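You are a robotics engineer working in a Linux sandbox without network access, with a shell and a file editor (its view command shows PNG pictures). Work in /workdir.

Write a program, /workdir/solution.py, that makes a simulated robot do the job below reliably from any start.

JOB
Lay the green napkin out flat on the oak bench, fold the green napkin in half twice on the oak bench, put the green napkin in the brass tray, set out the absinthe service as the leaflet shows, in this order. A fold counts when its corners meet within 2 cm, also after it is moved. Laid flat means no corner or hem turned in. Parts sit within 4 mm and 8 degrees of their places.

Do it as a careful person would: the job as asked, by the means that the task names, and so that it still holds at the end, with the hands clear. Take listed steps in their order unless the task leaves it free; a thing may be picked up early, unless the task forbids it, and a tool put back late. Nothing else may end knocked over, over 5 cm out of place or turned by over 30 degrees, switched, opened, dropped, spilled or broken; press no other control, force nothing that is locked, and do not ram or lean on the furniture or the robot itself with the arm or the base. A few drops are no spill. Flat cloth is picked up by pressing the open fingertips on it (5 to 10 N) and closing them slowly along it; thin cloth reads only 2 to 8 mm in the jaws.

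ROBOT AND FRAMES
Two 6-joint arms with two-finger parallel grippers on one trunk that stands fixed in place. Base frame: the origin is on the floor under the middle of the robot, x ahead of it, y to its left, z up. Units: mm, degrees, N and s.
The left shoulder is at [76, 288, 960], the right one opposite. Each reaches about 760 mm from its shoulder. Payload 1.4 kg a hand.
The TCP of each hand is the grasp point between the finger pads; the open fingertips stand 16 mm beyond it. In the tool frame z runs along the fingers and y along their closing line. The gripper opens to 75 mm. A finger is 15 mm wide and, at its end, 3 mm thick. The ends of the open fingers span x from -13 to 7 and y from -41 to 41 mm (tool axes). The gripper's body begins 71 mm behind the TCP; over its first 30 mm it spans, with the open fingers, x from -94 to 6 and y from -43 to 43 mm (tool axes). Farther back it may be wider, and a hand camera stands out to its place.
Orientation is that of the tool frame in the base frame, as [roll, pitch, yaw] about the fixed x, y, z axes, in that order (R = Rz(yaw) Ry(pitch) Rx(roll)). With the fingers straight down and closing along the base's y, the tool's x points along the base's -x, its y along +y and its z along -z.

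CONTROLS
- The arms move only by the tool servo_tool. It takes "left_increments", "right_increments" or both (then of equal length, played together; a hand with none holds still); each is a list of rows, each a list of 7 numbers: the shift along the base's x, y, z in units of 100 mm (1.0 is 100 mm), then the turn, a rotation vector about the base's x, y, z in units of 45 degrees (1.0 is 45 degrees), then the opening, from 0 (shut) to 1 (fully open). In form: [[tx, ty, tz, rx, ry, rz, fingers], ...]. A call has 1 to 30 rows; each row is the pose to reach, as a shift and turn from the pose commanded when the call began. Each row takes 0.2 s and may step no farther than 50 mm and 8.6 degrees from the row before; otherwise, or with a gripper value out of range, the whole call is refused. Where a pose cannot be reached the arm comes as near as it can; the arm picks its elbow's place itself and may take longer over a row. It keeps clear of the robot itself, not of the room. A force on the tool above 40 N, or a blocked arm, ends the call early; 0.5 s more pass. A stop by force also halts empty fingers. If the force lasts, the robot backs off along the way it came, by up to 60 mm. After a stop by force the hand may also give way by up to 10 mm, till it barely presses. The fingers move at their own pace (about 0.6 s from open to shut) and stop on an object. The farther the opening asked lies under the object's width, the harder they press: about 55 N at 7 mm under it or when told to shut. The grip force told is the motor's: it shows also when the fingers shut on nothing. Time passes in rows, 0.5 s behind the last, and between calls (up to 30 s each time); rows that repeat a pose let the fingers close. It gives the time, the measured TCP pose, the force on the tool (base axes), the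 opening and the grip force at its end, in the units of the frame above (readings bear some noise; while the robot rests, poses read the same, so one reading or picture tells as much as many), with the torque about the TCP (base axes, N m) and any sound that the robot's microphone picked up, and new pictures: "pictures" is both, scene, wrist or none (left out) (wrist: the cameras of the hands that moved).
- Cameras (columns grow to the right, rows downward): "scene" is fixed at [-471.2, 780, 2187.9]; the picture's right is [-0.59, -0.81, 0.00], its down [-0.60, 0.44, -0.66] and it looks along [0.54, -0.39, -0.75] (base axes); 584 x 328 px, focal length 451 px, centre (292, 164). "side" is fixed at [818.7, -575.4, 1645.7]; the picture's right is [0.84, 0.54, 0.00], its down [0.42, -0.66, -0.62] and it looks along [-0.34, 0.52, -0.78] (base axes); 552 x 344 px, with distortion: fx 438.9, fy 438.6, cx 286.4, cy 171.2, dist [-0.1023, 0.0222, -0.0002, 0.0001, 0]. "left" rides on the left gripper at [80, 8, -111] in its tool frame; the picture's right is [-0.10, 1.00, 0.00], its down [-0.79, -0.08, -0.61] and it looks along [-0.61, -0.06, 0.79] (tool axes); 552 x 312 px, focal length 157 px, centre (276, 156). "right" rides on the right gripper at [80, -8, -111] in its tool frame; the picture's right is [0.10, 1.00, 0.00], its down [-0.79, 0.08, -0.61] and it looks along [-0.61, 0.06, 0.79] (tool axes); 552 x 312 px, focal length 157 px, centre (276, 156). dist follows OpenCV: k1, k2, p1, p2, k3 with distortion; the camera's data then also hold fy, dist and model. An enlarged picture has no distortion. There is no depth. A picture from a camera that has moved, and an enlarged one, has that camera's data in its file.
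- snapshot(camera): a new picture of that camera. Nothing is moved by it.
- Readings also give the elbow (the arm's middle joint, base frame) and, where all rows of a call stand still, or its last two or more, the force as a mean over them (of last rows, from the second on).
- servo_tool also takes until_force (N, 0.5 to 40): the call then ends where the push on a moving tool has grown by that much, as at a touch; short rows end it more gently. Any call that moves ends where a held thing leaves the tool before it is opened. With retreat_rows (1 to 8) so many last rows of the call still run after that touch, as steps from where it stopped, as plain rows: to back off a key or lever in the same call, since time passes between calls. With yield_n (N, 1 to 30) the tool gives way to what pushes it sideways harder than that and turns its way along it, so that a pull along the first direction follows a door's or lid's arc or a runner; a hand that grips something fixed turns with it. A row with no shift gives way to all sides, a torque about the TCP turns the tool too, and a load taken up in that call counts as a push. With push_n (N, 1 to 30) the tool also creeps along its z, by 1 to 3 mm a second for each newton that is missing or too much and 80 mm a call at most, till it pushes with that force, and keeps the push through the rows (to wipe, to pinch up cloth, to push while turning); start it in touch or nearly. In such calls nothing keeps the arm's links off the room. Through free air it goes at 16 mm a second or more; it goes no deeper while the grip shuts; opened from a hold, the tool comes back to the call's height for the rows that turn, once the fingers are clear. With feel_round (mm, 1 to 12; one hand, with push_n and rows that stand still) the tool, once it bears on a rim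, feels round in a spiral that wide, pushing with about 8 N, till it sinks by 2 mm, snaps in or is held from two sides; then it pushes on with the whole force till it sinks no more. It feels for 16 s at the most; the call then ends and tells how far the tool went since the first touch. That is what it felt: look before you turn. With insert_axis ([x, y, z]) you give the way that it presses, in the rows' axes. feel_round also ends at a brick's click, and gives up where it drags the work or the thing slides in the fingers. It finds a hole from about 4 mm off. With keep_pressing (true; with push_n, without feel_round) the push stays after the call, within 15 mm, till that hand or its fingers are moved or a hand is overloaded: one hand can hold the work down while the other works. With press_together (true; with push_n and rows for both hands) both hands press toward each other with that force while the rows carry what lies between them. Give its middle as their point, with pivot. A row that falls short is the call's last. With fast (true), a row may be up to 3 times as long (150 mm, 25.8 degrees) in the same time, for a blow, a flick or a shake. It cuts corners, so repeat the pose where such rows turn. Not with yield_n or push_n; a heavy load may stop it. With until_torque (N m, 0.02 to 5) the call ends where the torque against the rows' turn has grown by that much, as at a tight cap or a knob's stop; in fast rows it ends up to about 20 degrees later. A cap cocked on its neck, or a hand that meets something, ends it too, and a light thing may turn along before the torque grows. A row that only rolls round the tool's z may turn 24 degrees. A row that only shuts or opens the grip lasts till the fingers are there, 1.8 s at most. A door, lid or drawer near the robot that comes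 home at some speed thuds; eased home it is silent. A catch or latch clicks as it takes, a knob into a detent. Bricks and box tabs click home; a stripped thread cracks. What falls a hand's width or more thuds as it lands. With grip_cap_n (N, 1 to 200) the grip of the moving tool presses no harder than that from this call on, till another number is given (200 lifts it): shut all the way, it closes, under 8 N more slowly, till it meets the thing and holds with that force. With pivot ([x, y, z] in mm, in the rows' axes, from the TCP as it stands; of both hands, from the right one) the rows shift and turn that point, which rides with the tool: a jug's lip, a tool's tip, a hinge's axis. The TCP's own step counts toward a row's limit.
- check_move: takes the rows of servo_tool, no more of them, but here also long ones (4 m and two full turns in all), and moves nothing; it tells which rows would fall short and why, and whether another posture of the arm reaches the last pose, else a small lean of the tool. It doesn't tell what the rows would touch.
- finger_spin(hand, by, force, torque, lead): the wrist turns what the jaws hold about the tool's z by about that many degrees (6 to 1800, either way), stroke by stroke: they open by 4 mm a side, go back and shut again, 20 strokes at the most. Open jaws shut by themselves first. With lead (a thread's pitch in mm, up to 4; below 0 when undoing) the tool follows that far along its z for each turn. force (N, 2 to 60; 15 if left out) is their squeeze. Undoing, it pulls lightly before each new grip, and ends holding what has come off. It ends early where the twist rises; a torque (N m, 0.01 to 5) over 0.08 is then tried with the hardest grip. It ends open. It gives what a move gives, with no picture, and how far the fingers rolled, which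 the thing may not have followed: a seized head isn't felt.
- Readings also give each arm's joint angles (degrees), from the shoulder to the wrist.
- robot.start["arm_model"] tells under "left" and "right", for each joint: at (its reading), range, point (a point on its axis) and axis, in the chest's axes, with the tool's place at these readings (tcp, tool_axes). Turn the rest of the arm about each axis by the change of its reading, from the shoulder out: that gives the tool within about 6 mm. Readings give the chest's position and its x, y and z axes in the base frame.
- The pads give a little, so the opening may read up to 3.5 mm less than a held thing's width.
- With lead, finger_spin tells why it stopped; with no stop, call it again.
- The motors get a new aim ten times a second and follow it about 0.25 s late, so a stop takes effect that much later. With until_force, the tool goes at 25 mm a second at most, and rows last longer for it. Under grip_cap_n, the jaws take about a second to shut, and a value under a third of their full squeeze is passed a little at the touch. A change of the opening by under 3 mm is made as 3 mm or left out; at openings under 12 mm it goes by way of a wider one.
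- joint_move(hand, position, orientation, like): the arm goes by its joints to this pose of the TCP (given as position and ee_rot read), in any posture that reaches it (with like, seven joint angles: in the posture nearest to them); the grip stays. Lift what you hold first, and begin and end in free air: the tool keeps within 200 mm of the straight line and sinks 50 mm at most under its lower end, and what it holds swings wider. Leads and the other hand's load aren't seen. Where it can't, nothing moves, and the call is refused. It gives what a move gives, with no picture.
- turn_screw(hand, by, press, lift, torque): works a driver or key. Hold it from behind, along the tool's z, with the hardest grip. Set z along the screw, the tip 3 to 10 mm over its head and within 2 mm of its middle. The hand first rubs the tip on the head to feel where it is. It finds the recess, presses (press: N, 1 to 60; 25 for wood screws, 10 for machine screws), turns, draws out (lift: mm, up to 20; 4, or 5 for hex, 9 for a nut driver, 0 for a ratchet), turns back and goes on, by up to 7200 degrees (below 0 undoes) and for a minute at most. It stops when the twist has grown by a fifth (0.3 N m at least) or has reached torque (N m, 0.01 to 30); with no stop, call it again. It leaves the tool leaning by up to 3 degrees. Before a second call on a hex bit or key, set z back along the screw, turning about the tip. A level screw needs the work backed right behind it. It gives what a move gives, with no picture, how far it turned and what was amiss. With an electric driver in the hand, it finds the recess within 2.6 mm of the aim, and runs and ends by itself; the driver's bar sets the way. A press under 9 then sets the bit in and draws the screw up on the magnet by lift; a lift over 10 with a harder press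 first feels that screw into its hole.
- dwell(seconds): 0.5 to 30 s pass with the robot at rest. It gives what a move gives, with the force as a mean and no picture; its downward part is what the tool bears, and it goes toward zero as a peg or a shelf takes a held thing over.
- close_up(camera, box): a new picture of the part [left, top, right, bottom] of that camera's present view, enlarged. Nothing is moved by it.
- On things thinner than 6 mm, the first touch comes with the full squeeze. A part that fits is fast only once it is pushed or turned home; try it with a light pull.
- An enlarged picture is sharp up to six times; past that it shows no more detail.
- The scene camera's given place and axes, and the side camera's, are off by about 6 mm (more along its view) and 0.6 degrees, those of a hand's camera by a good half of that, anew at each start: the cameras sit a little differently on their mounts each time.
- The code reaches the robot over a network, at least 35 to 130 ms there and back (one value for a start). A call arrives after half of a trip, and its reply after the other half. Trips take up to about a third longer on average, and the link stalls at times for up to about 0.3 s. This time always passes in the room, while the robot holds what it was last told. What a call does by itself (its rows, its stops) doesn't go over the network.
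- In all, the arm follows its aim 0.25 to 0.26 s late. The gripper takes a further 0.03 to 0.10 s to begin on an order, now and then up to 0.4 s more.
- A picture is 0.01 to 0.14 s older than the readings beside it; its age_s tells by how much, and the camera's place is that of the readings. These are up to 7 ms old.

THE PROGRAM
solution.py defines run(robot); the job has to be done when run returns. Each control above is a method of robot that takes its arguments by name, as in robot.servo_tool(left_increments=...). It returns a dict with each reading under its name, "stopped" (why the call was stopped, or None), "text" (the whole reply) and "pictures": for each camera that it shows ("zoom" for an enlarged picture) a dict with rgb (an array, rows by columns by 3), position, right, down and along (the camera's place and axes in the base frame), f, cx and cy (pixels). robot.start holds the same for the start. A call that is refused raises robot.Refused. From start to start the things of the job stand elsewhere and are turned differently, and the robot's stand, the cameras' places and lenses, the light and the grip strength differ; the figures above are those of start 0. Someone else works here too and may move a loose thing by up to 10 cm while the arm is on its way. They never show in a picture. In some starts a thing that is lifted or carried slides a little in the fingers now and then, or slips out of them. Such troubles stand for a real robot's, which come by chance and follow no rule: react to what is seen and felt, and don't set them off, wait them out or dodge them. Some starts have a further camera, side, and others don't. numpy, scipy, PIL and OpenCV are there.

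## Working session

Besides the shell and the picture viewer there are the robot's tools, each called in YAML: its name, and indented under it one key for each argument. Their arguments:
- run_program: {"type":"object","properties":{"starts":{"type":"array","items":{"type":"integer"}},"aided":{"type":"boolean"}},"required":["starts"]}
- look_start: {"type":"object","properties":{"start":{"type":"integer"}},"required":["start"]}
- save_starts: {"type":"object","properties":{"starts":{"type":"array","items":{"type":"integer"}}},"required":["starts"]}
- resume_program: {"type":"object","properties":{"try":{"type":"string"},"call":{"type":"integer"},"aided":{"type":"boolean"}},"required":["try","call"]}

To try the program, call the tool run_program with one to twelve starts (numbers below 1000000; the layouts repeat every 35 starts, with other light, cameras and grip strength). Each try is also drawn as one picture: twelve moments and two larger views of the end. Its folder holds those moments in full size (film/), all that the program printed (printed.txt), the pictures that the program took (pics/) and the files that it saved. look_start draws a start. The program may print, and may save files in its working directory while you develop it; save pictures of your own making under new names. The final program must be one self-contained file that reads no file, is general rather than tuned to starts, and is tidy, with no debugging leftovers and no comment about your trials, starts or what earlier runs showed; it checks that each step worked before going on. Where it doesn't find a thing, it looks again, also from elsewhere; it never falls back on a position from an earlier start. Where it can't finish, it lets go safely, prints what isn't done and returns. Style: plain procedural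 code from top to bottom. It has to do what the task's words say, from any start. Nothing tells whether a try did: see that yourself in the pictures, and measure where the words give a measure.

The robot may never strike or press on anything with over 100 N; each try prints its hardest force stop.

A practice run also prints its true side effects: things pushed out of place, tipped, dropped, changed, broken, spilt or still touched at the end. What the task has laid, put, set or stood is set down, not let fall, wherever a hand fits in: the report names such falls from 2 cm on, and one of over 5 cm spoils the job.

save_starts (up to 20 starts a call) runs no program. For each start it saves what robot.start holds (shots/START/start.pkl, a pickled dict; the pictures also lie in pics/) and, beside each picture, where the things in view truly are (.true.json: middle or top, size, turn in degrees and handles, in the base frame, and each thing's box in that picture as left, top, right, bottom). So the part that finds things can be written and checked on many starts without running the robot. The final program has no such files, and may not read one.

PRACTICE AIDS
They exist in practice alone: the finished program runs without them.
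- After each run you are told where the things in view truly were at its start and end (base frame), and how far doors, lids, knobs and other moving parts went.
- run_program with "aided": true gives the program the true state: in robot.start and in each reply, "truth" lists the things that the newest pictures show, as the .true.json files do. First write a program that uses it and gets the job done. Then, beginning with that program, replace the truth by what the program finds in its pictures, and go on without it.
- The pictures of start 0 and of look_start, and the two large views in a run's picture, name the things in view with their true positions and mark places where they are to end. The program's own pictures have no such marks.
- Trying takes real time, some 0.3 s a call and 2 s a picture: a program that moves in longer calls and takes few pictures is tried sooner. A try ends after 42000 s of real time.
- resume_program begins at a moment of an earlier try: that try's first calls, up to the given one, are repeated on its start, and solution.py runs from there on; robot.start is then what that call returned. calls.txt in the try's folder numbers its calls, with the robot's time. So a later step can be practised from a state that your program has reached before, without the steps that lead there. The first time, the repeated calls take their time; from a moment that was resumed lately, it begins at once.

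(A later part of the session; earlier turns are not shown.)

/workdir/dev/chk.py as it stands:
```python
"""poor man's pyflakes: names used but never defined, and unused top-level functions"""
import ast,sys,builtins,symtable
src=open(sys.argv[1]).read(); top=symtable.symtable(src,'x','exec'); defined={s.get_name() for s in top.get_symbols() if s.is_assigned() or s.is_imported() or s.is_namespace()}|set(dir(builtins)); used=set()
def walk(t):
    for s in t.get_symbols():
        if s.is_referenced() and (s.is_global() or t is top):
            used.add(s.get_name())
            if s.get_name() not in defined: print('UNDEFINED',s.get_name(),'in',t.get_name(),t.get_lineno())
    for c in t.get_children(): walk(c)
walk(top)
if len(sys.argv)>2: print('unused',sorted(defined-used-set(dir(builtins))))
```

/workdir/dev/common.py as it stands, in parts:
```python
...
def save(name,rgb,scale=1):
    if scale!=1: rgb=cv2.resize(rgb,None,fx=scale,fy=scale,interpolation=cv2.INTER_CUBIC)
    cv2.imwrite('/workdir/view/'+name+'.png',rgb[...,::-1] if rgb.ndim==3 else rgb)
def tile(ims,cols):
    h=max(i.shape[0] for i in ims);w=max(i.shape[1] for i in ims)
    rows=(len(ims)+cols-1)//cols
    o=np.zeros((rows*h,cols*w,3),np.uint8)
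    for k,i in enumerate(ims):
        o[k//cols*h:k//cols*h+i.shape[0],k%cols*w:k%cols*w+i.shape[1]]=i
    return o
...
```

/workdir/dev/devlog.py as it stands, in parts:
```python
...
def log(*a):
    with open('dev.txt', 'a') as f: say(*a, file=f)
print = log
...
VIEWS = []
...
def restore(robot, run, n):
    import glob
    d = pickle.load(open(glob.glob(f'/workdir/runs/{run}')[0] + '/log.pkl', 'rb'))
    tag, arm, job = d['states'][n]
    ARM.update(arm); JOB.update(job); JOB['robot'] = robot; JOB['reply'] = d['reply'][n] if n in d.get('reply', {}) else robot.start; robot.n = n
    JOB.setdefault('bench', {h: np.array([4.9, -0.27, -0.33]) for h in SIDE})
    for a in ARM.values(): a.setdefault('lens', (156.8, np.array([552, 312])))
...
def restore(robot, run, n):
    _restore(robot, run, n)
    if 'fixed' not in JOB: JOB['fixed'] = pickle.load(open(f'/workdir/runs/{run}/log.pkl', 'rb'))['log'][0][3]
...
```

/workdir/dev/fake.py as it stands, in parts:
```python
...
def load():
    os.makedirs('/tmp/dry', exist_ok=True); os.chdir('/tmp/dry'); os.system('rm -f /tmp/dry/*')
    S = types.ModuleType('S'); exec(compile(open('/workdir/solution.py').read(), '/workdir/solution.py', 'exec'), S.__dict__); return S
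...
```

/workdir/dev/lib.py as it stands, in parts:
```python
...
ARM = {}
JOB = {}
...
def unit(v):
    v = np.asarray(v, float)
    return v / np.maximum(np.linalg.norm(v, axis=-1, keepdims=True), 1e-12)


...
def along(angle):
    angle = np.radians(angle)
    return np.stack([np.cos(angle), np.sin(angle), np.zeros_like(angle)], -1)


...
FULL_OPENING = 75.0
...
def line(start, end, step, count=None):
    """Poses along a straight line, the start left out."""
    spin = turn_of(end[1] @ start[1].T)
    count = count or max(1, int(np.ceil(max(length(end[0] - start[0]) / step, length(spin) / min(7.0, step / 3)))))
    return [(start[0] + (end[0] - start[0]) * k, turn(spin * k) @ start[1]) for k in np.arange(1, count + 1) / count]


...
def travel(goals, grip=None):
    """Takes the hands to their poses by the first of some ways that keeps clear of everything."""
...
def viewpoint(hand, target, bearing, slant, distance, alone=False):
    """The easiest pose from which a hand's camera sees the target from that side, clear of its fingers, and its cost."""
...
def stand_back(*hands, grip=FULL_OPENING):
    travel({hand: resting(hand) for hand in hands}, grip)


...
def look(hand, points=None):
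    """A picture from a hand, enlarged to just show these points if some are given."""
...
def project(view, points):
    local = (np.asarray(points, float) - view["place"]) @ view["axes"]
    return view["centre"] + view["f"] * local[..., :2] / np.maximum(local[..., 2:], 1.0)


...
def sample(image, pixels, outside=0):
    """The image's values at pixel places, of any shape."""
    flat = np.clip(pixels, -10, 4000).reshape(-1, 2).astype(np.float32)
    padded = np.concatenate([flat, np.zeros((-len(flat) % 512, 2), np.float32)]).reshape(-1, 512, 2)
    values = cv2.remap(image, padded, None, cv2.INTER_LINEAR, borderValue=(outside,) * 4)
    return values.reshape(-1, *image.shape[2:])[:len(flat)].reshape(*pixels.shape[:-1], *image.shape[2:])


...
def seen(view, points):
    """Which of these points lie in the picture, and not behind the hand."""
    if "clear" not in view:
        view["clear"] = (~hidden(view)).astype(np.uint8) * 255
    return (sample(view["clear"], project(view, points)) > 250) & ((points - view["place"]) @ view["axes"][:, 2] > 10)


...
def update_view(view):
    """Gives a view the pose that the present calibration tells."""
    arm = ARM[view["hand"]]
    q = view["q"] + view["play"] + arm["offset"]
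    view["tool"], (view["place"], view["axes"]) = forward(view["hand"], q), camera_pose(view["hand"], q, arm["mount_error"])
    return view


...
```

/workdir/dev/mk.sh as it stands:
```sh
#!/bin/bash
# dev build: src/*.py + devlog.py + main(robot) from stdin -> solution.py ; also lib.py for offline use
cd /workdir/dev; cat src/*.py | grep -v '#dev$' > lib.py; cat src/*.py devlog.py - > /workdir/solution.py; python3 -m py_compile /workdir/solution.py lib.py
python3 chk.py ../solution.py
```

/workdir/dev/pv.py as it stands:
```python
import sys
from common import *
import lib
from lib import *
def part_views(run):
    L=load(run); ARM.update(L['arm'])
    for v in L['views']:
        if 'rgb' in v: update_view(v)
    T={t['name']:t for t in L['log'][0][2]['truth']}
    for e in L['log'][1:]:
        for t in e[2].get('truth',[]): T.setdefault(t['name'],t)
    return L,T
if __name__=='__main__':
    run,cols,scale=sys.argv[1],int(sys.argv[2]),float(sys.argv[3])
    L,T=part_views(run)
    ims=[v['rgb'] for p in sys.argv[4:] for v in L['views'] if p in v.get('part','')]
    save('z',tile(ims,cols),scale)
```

View /workdir/view/z.png

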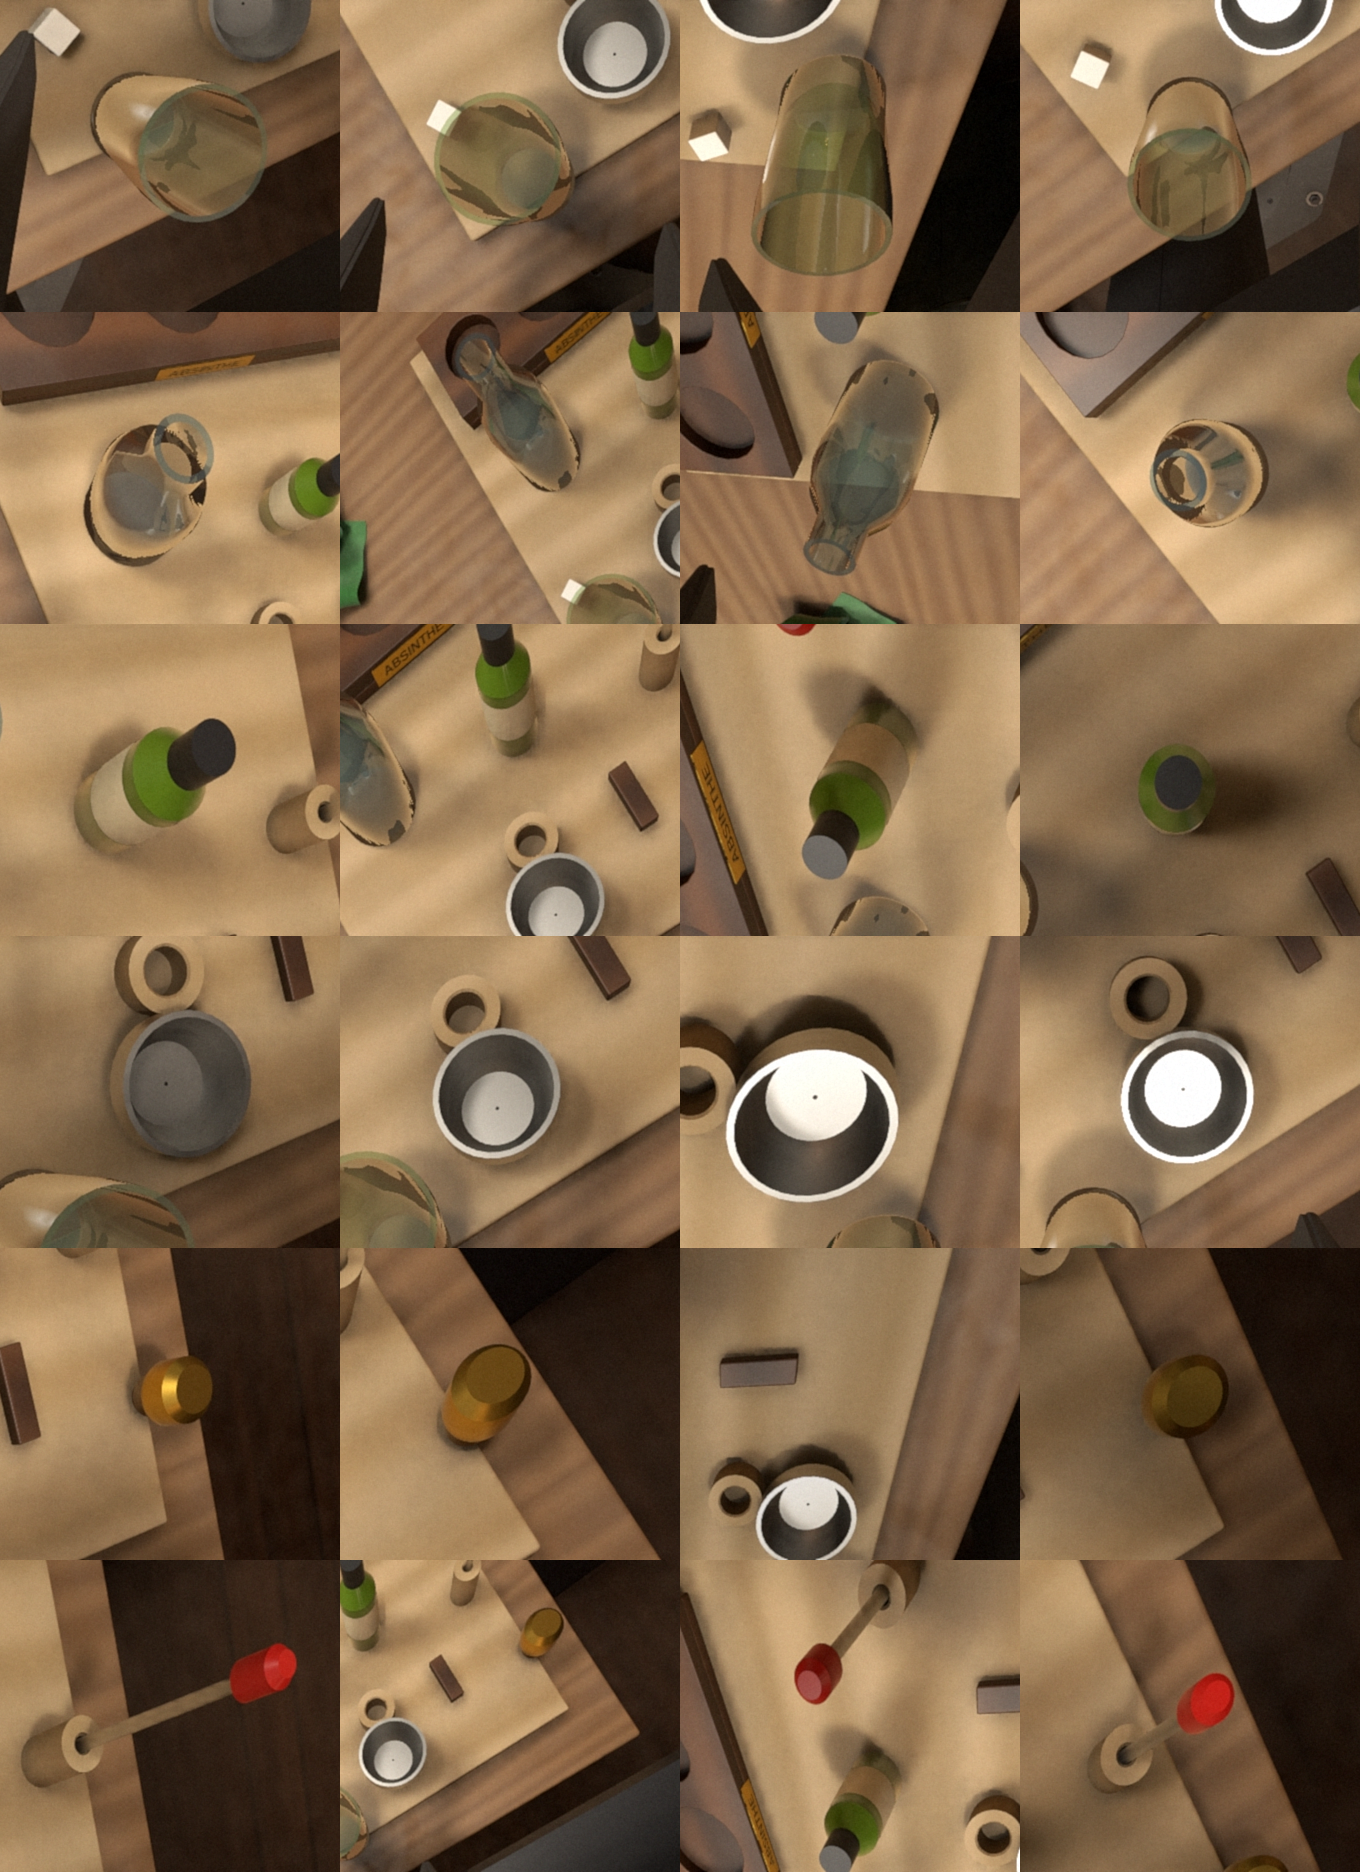

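```bash
cd /workdir/dev; python - <<'E'
from pv import *
L,T=part_views('084_start140')
for n,t in T.items():
    if n in('walnut serving plank','absinthe board','absinthe leaflet','absinthe sugar cube','linen tray') or 'size' not in t: print(str(t)[:900])
print(list(T))
import glob
ims=[]
for r in ('140','155'):
    L,T=part_views('084_start'+r)
    ims+=[v['rgb'] for v in L['views'] if v.get('part','').endswith('plank')]
    print(T['dripper bowl'])
ims.append([v['rgb'] for v in L['views'] if v.get('part','')=='board'][0])
save('z',tile(ims,3))
E
```

```text
{'name': 'green napkin', 'centre': [499.0, 104.0, 758.0], 'corners': [[466.0, 238.0, 746.0], [427.0, 36.0, 747.0], [541.0, 16.0, 765.0], [537.0, 234.0, 747.0]], 'top_z': 806.0, 'own_corners': [[436.0, 115.0, 736.0], [488.0, -4.0, 736.0], [492.0, 109.0, 806.0], [510.0, 226.0, 736.0]], 'lies_open': 0.18}
{'name': 'linen tray', 'top': [439.0, 413.0, 739.0], 'size': [236.0, 236.0], 'yaw': -93.0}
{'name': 'walnut serving plank', 'centre': [515.0, -259.0, 766.0], 'size': [230.0, 80.0, 45.0], 'yaw': -91.0, 'tilt': 0, 'foot_top_z': [744.0, 789.0]}
{'name': 'absinthe sugar cube', 'centre': [304.0, -149.0, 752.0], 'size': [16.0, 16.0, 16.0], 'yaw': -151.0, 'tilt': 0, 'foot_top_z': [744.0, 760.0]}
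{'name': 'absinthe board', 'centre': [401.0, -258.0, 753.0], 'size': [270.0, 330.0, 36.0], 'yaw': -91.0, 'tilt': 0, 'foot_top_z': [735.0, 771.0]}
{'name': 'absinthe leaflet', 'centre': [847.0, 383.0, 868.0], 'size': [420.0, 193.0, 265.0], 'yaw': -74.0, 'tilt': 0, 'foot_top_z': [735.0, 1000.0]}
{'name': 'teal t-shirt', 'centre': [583.0, 744.0, 783.0], 'corners': [[684.0, 829.0, 741.0], [507.0, 807.0, 800.0], [511.0, 653.0, 742.0], [730.0, 680.0, 746.0]], 'top_z': 883.0, 'own_corners': [[591.0, 650.0, 743.0], [563.0, 754.0, 741.0], [712.0, 664.0, 751.0], [523.0, 675.0, 740.0]], 'lies_open': 0.12, 'neck': [615.0, 855.0, 743.0]}
['green napkin', 'oak bench', 'linen tray', 'walnut serving plank', 'reservoir glass', 'small carafe', 'absinthe miniature', 'dripper bowl', 'absinthe sugar cube', 'carafe stopper', 'stirrer', 'absinthe board', 'brass tray', 'small wooden bin', 'absinthe leaflet', 'teal t-shirt', 'wash basket', 'distiller board']
{'name': 'dripper bowl', 'centre': [282.0, -248.0, 756.0], 'size': [58.0, 55.0, 24.0], 'yaw': -173.0, 'tilt': 0, 'foot_top_z': [744.0, 768.0]}
{'name': 'dripper bowl', 'centre': [270.0, -280.0, 756.0], 'size': [58.0, 55.0, 24.0], 'yaw': -90.0, 'tilt': 0, 'foot_top_z': [744.0, 768.0]}
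```

View /workdir/view/z.png

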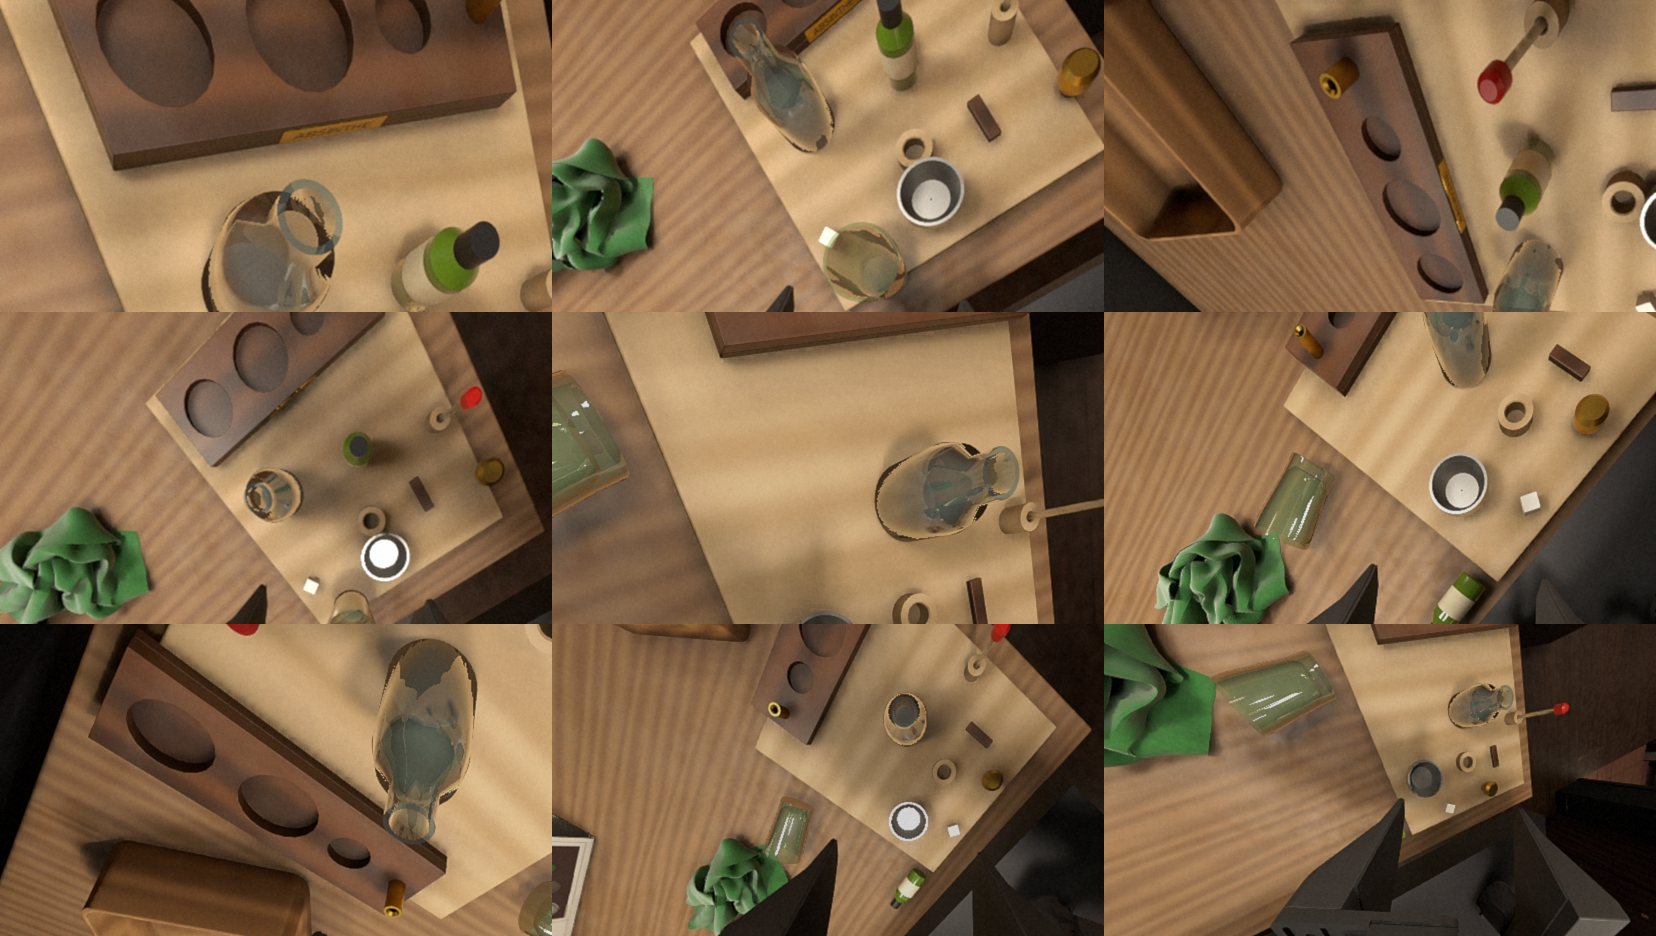

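```bash
cd /workdir/dev; sed -n 34,39p ../runs/088_start280/calls.txt | cut -c1-120; cat > m_tmp.py <<'E'
def main(robot):
    restore(robot, '088_start280', 36); JOB['keep'] = True
    T = {t['name']: t for t in pickle.load(open('/workdir/runs/088_start280/log.pkl', 'rb'))['log'][0][2]['truth']}
    stand_back('left', 'right'); f = JOB['front']
    def cubes(n):
        t = T[n]; r = max(t['size'][:2]) / 2 + 8
        return np.array([[t['centre'][0] + i * r, t['centre'][1] + j * r, z] for i in (-1, 1) for j in (-1, 1) for z in t['foot_top_z']])
    def shoot(hand, target, bearing, slant, dist, names):
        pose, cost = viewpoint(hand, np.array(target, float), bearing, slant, dist); log(hand, target, bearing, slant, cost)
        if cost > 60: return
        travel({hand: pose}, FULL_OPENING)
        for n in names:
            look(hand, cubes(n) if isinstance(n, str) else np.array(n) + np.array([[i, j, k] for i in (-35, 35) for j in (-35, 35) for k in (-10, 10)])); VIEWS[-1]['part'] = n if isinstance(n, str) else 'plank'
    P = ['reservoir glass', 'small carafe', 'absinthe miniature', 'dripper bowl', 'carafe stopper', 'stirrer']
    pl = [(515, -185, 771), (515, -260, 771), (515, -335, 771)]
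    shoot('left', (330, -230, 780), 100, 72, 300, P)
    shoot('left', (330, -230, 780), 75, 76, 300, P)
    shoot('left', (330, -230, 780), 90, 82, 300, P)
    stand_back('left')
    for b, s in ((180, 35), (-110, 45), (110, 40), (180, 12)): shoot('right', (515, -260, 771), b, s, 240, pl)
    for b, s in ((-90, 80), (-100, 88), (-60, 75)): shoot('right', (300, -385, 765), b, s, 230, P[3:])
    stand_back('right')
    travel({'left': viewpoint('left', np.array([847, 383, 868.]), 196, 60, 400)[0]})
    c, u, w = np.array([847, 383, 868.]), along(-74), unit(along(16) * 0.5 + Z * 0.87)
    for i, j, a, b in ((0, 0, 220, 160), (-105, 50, 110, 90), (105, 50, 110, 90), (-105, -85, 110, 70), (105, -85, 110, 70)):
        look('left', np.array([c + (i + m * a) * u + (j + n * b) * w for m in (-1, 1) for n in (-1, 1)])); VIEWS[-1]['part'] = 'leaflet'
E
./mk.sh < m_tmp.py
```

```text
34 50.9 s servo_tool
35 51.0 s snapshot
36 51.0 s snapshot
37 77.1 s servo_tool
38 81.3 s servo_tool
39 81.4 s close_up
UNDEFINED h in top 1738
UNDEFINED lift in unpinch 1746
```

resume_program:
  try: "088_start280"
  call: 36
  aided: true

```text
start 280: the program ran to its end; ended at 99 s after 48 calls; force stops 0; side effects: none; picture: runs/089_start280/film.png
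truly, at the start (base frame, mm): green napkin middle [499.0, 104.0, 758.0], its own corners [[436.0, 115.0, 736.0], [488.0, -4.0, 736.0], [492.0, 109.0, 806.0], [510.0, 226.0, 736.0]], 18% lying open; oak bench top [587.0, 220.0, 735.0], turned -90.0 degrees; linen tray top [439.0, 413.0, 739.0], turned -93.0 degrees; walnut serving plank middle [515.0, -259.0, 766.0], turned -91.0 degrees; reservoir glass middle [247.0, -173.0, 789.0], turned 176.0 degrees; small carafe middle [411.0, -188.0, 800.0], turned -63.0 degrees; absinthe miniature middle [394.0, -285.0, 784.0], turned -148.0 degrees; dripper bowl middle [282.0, -248.0, 756.0], turned -173.0 degrees; absinthe sugar cube middle [304.0, -149.0, 752.0], turned -151.0 degrees; carafe stopper middle [294.0, -391.0, 759.0], turned 71.0 degrees; stirrer middle [369.0, -371.0, 803.0], turned -91.0 degrees; absinthe board middle [401.0, -258.0, 753.0], turned -91.0 degrees; brass tray middle [439.0, 413.0, 746.0], turned -93.0 degrees
truly, at the end (base frame, mm): green napkin middle [499.0, 104.0, 758.0], its own corners [[436.0, 115.0, 736.0], [488.0, -4.0, 736.0], [492.0, 109.0, 806.0], [510.0, 226.0, 736.0]], 18% lying open; oak bench top [587.0, 220.0, 735.0], turned -90.0 degrees; linen tray top [439.0, 413.0, 739.0], turned -93.0 degrees; walnut serving plank middle [515.0, -259.0, 766.0], turned -91.0 degrees; reservoir glass middle [247.0, -173.0, 789.0], turned 176.0 degrees; small carafe middle [411.0, -188.0, 800.0], turned -63.0 degrees; absinthe miniature middle [394.0, -285.0, 784.0], turned -148.0 degrees; dripper bowl middle [282.0, -248.0, 756.0], turned -173.0 degrees; absinthe sugar cube middle [304.0, -149.0, 752.0], turned -151.0 degrees; carafe stopper middle [294.0, -391.0, 759.0], turned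 71.0 degrees; stirrer middle [369.0, -371.0, 803.0], turned -91.0 degrees; absinthe board middle [401.0, -258.0, 753.0], turned -91.0 degrees; absinthe leaflet middle [847.0, 383.0, 868.0], turned -74.0 degrees; brass tray middle [439.0, 413.0, 746.0], turned -93.0 degrees
```

```bash
cd /workdir/dev; cat ../runs/089_start280/dev.txt; python - <<'E'
from common import *
L=load('089_start280')
ims=[v['rgb'] for v in L['views'] if v['part']=='leaflet']
print([v['part'][-7:] for v in L['views']])
save('z',tile([i[::-1,::-1] for i in ims[1:]],2),1.7)
E
```

```text
left (330, -230, 780) 100 72 3.778216350667575
left (330, -230, 780) 75 76 1.7663129486842177
left (330, -230, 780) 90 82 1.4406590039023437
right (515, -260, 771) 180 35 1.5630814535708113
right (515, -260, 771) -110 45 2.975027841069024
right (515, -260, 771) 110 40 4.86170718212348
   travel 2 27 15
right (515, -260, 771) 180 12 1.5878612898469582
   travel 2 27 15
right (300, -385, 765) -90 80 687.7436571090686
right (300, -385, 765) -100 88 733.3555349678885
right (300, -385, 765) -60 75 747.5872823903763
['r glass', ' carafe', 'niature', 'er bowl', 'stopper', 'stirrer', 'r glass', ' carafe', 'niature', 'er bowl', 'stopper', 'stirrer', 'r glass', ' carafe', 'niature', 'er bowl', 'stopper', 'stirrer', 'plank', 'plank', 'plank', 'plank', 'plank', 'plank', 'plank', 'plank', 'plank', 'plank', 'plank', 'plank', 'leaflet', 'leaflet', 'leaflet', 'leaflet', 'leaflet']
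```

View /workdir/view/z.png

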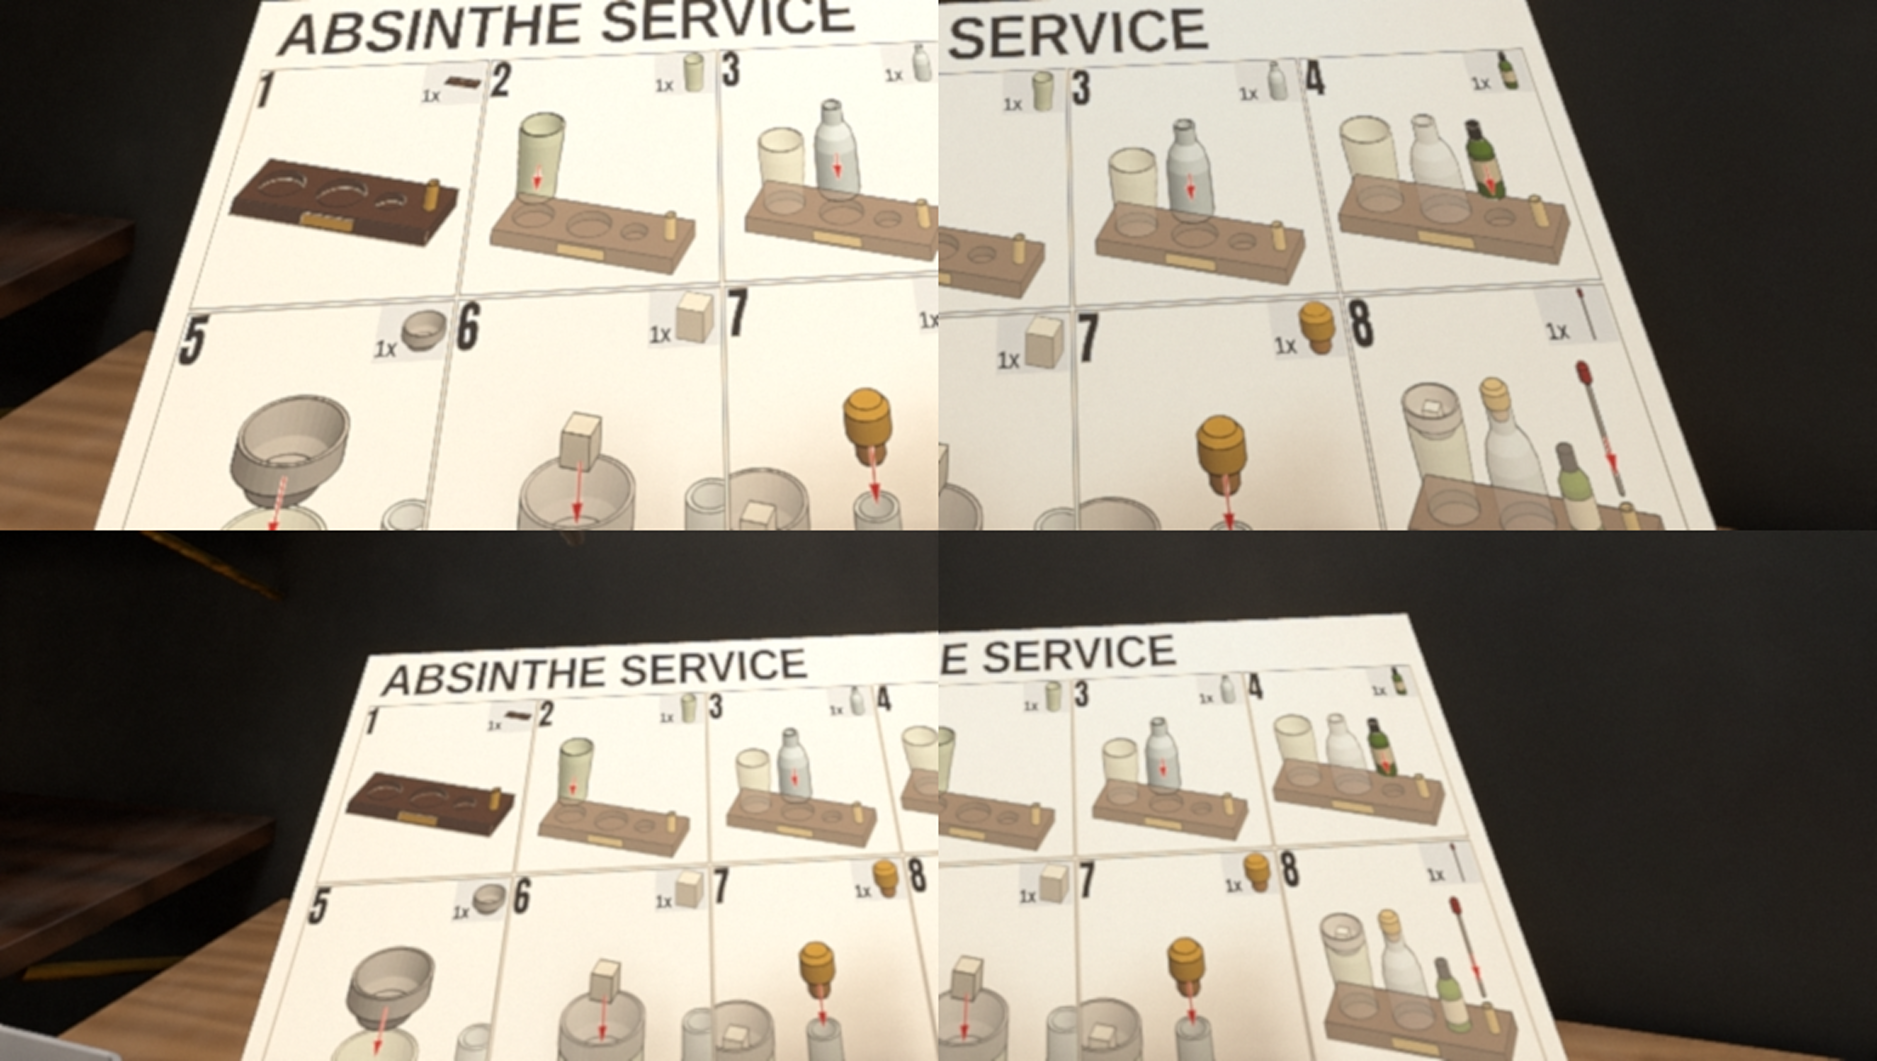

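```bash
cd /workdir/dev; cat > pv3.py <<'E'
from pv import *
L=load('089_start280'); ARM.update(L['arm'])
T={t['name']:t for t in pickle.load(open('/workdir/runs/088_start280/log.pkl','rb'))['log'][0][2]['truth']}
ims=[]
for v in L['views'][:18]:
    update_view(v); t=T[v['part']]; c=np.array(t['centre']); c[2]=744
    u=unit(np.cross(c-v['place'],Z)); H=t['size'][2]+24; s=H/500; W=300
    g=c+((np.arange(W)-W/2)*s)[None,:,None]*u+(H-12-np.arange(500)*s)[:,None,None]*Z
    im=(255*(sample(v['rgb'],project(v,g))/255.)**.7).astype(np.uint8).copy()
    for h in range(0,int(H-12),10):
        y=int((H-12-h)/s); cv2.line(im,(0,y),(14,y),(0,0,255)); cv2.putText(im,str(h),(15,y+4),0,.4,(0,0,255))
    for r in range(-40,41,10):
        x=int(W/2+r/s); cv2.line(im,(x,486),(x,499),(0,0,255))
    ims.append(im)
save('z',tile(ims,6))
E
rm -f ../view/z.png; python pv3.py
```

```text
(no output)
```

View /workdir/view/z.png

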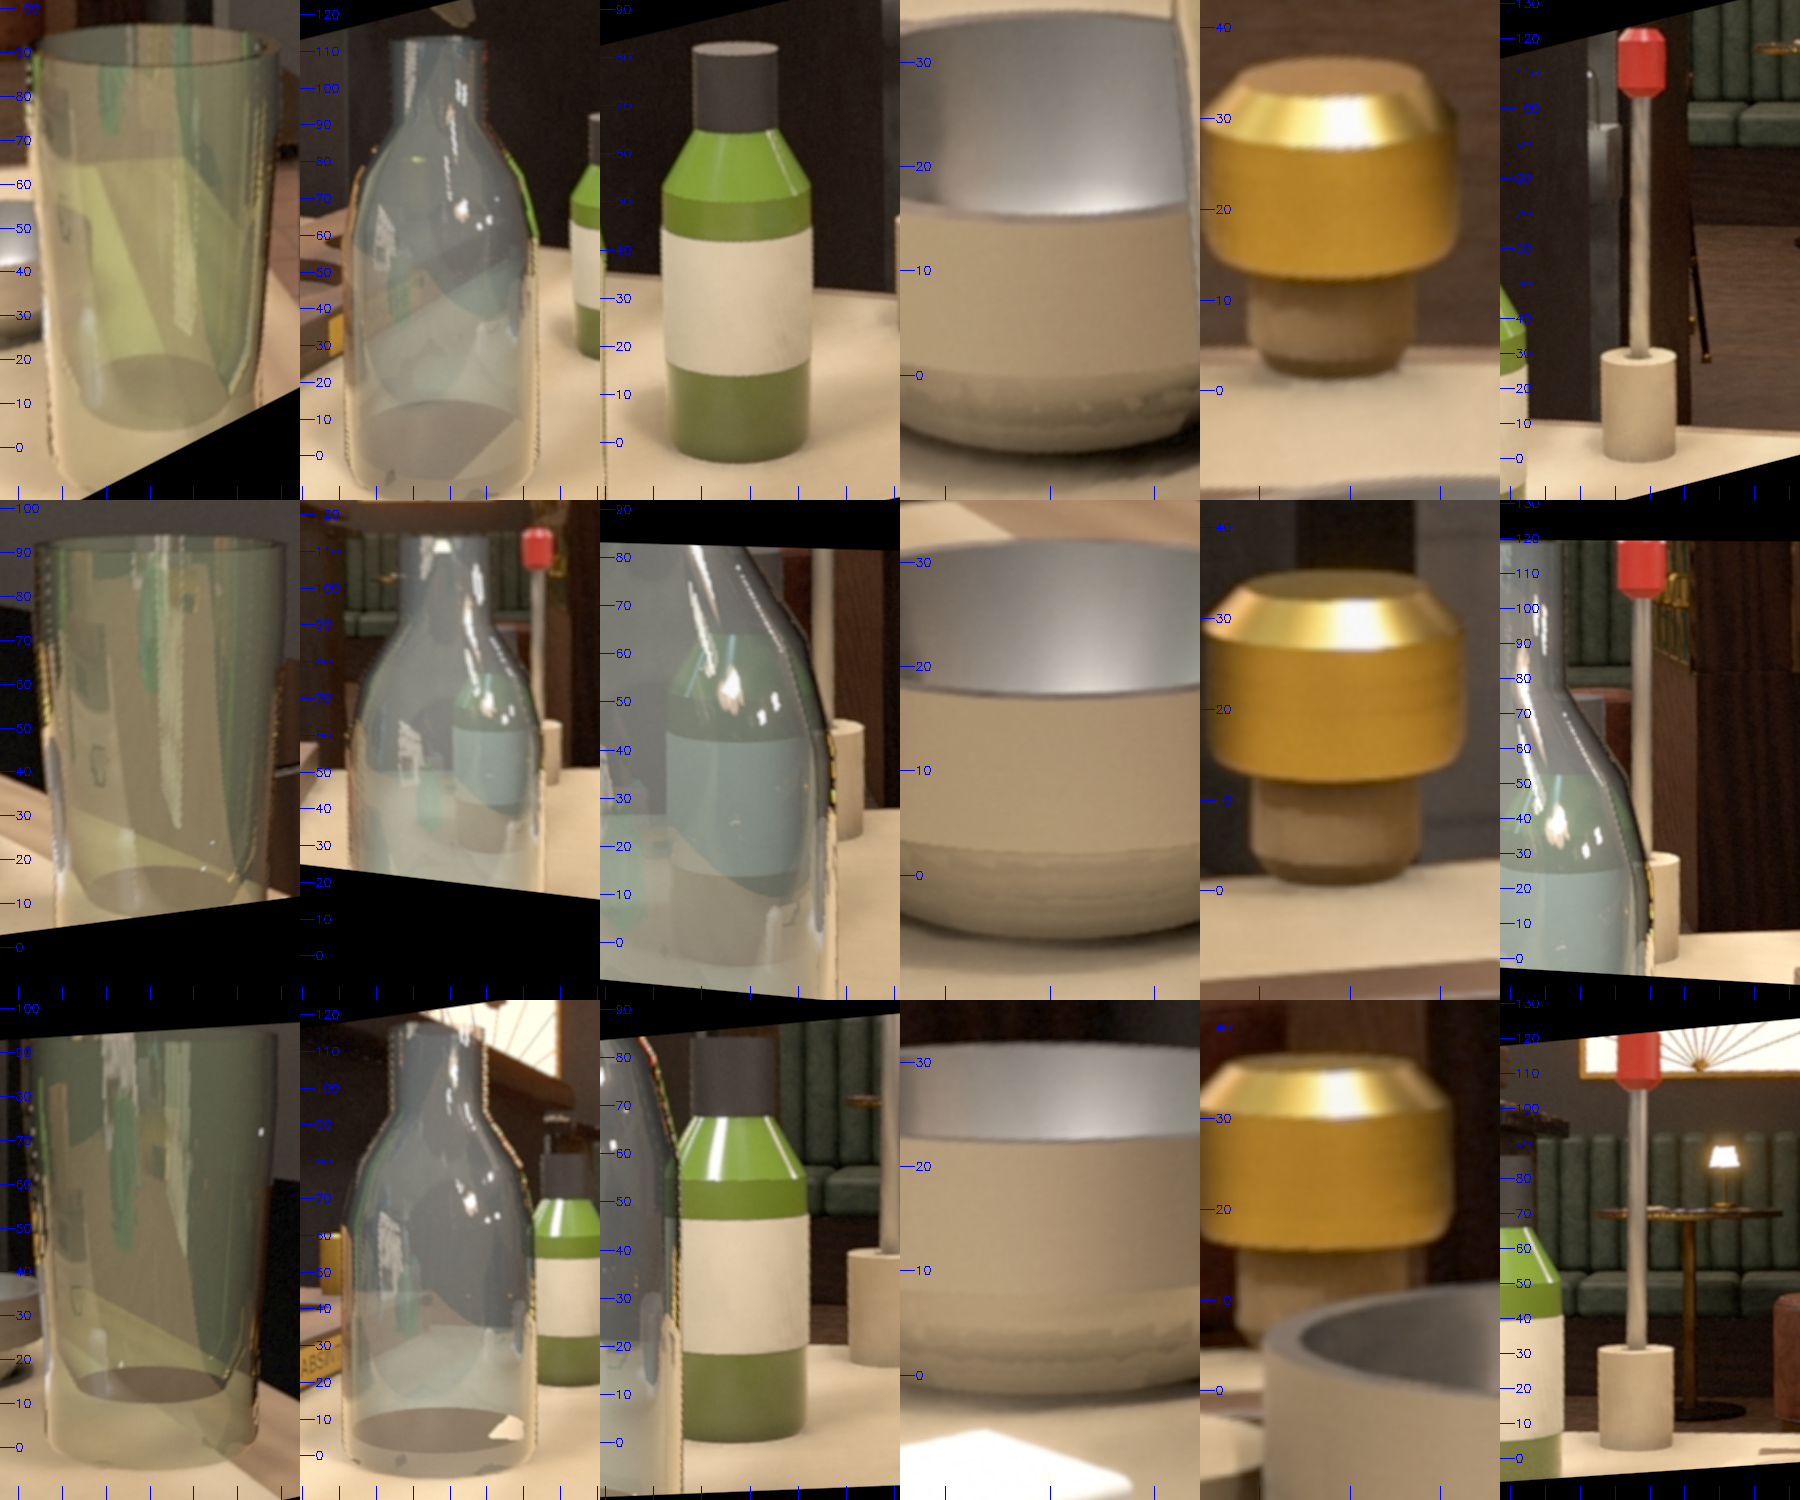

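```bash
cd /workdir/dev; cat > pv4.py <<'E'
from pv import *
L=load('089_start280'); ARM.update(L['arm'])
ims=[]
c=np.array([515,-259,771.]); s=1/6
g=c+((np.arange(1560)-780)*s)[None,:,None]*along(-91)+((290-np.arange(580))*s)[:,None,None]*along(-1)
for k in range(1,4):
    vs=[update_view(v) for v in L['views'][18+3*k:21+3*k]]
    im=sum(sample(v['rgb'],project(v,g))*1.*seen(v,g)[...,None] for v in vs)/np.maximum(sum(seen(v,g)*1. for v in vs),1)[...,None]
    im=(255*(im/255.)**.6).astype(np.uint8).copy()
    for r in range(-120,121,10):
        x=int(780+r/s); cv2.line(im,(x,284),(x,296),(0,0,255)); cv2.putText(im,str(r),(x-8,280),0,.4,(0,0,255))
    ims.append(im); print(vs[0]['place'])
save('z',tile(ims,1))
E
rm -f ../view/z.png; python pv4.py
```

```text
[ 458.79241177 -422.91453513  939.12001784]
[ 465.79441478 -117.24719843  955.04556702]
[ 467.58603315 -263.36748864 1007.05540171]
```

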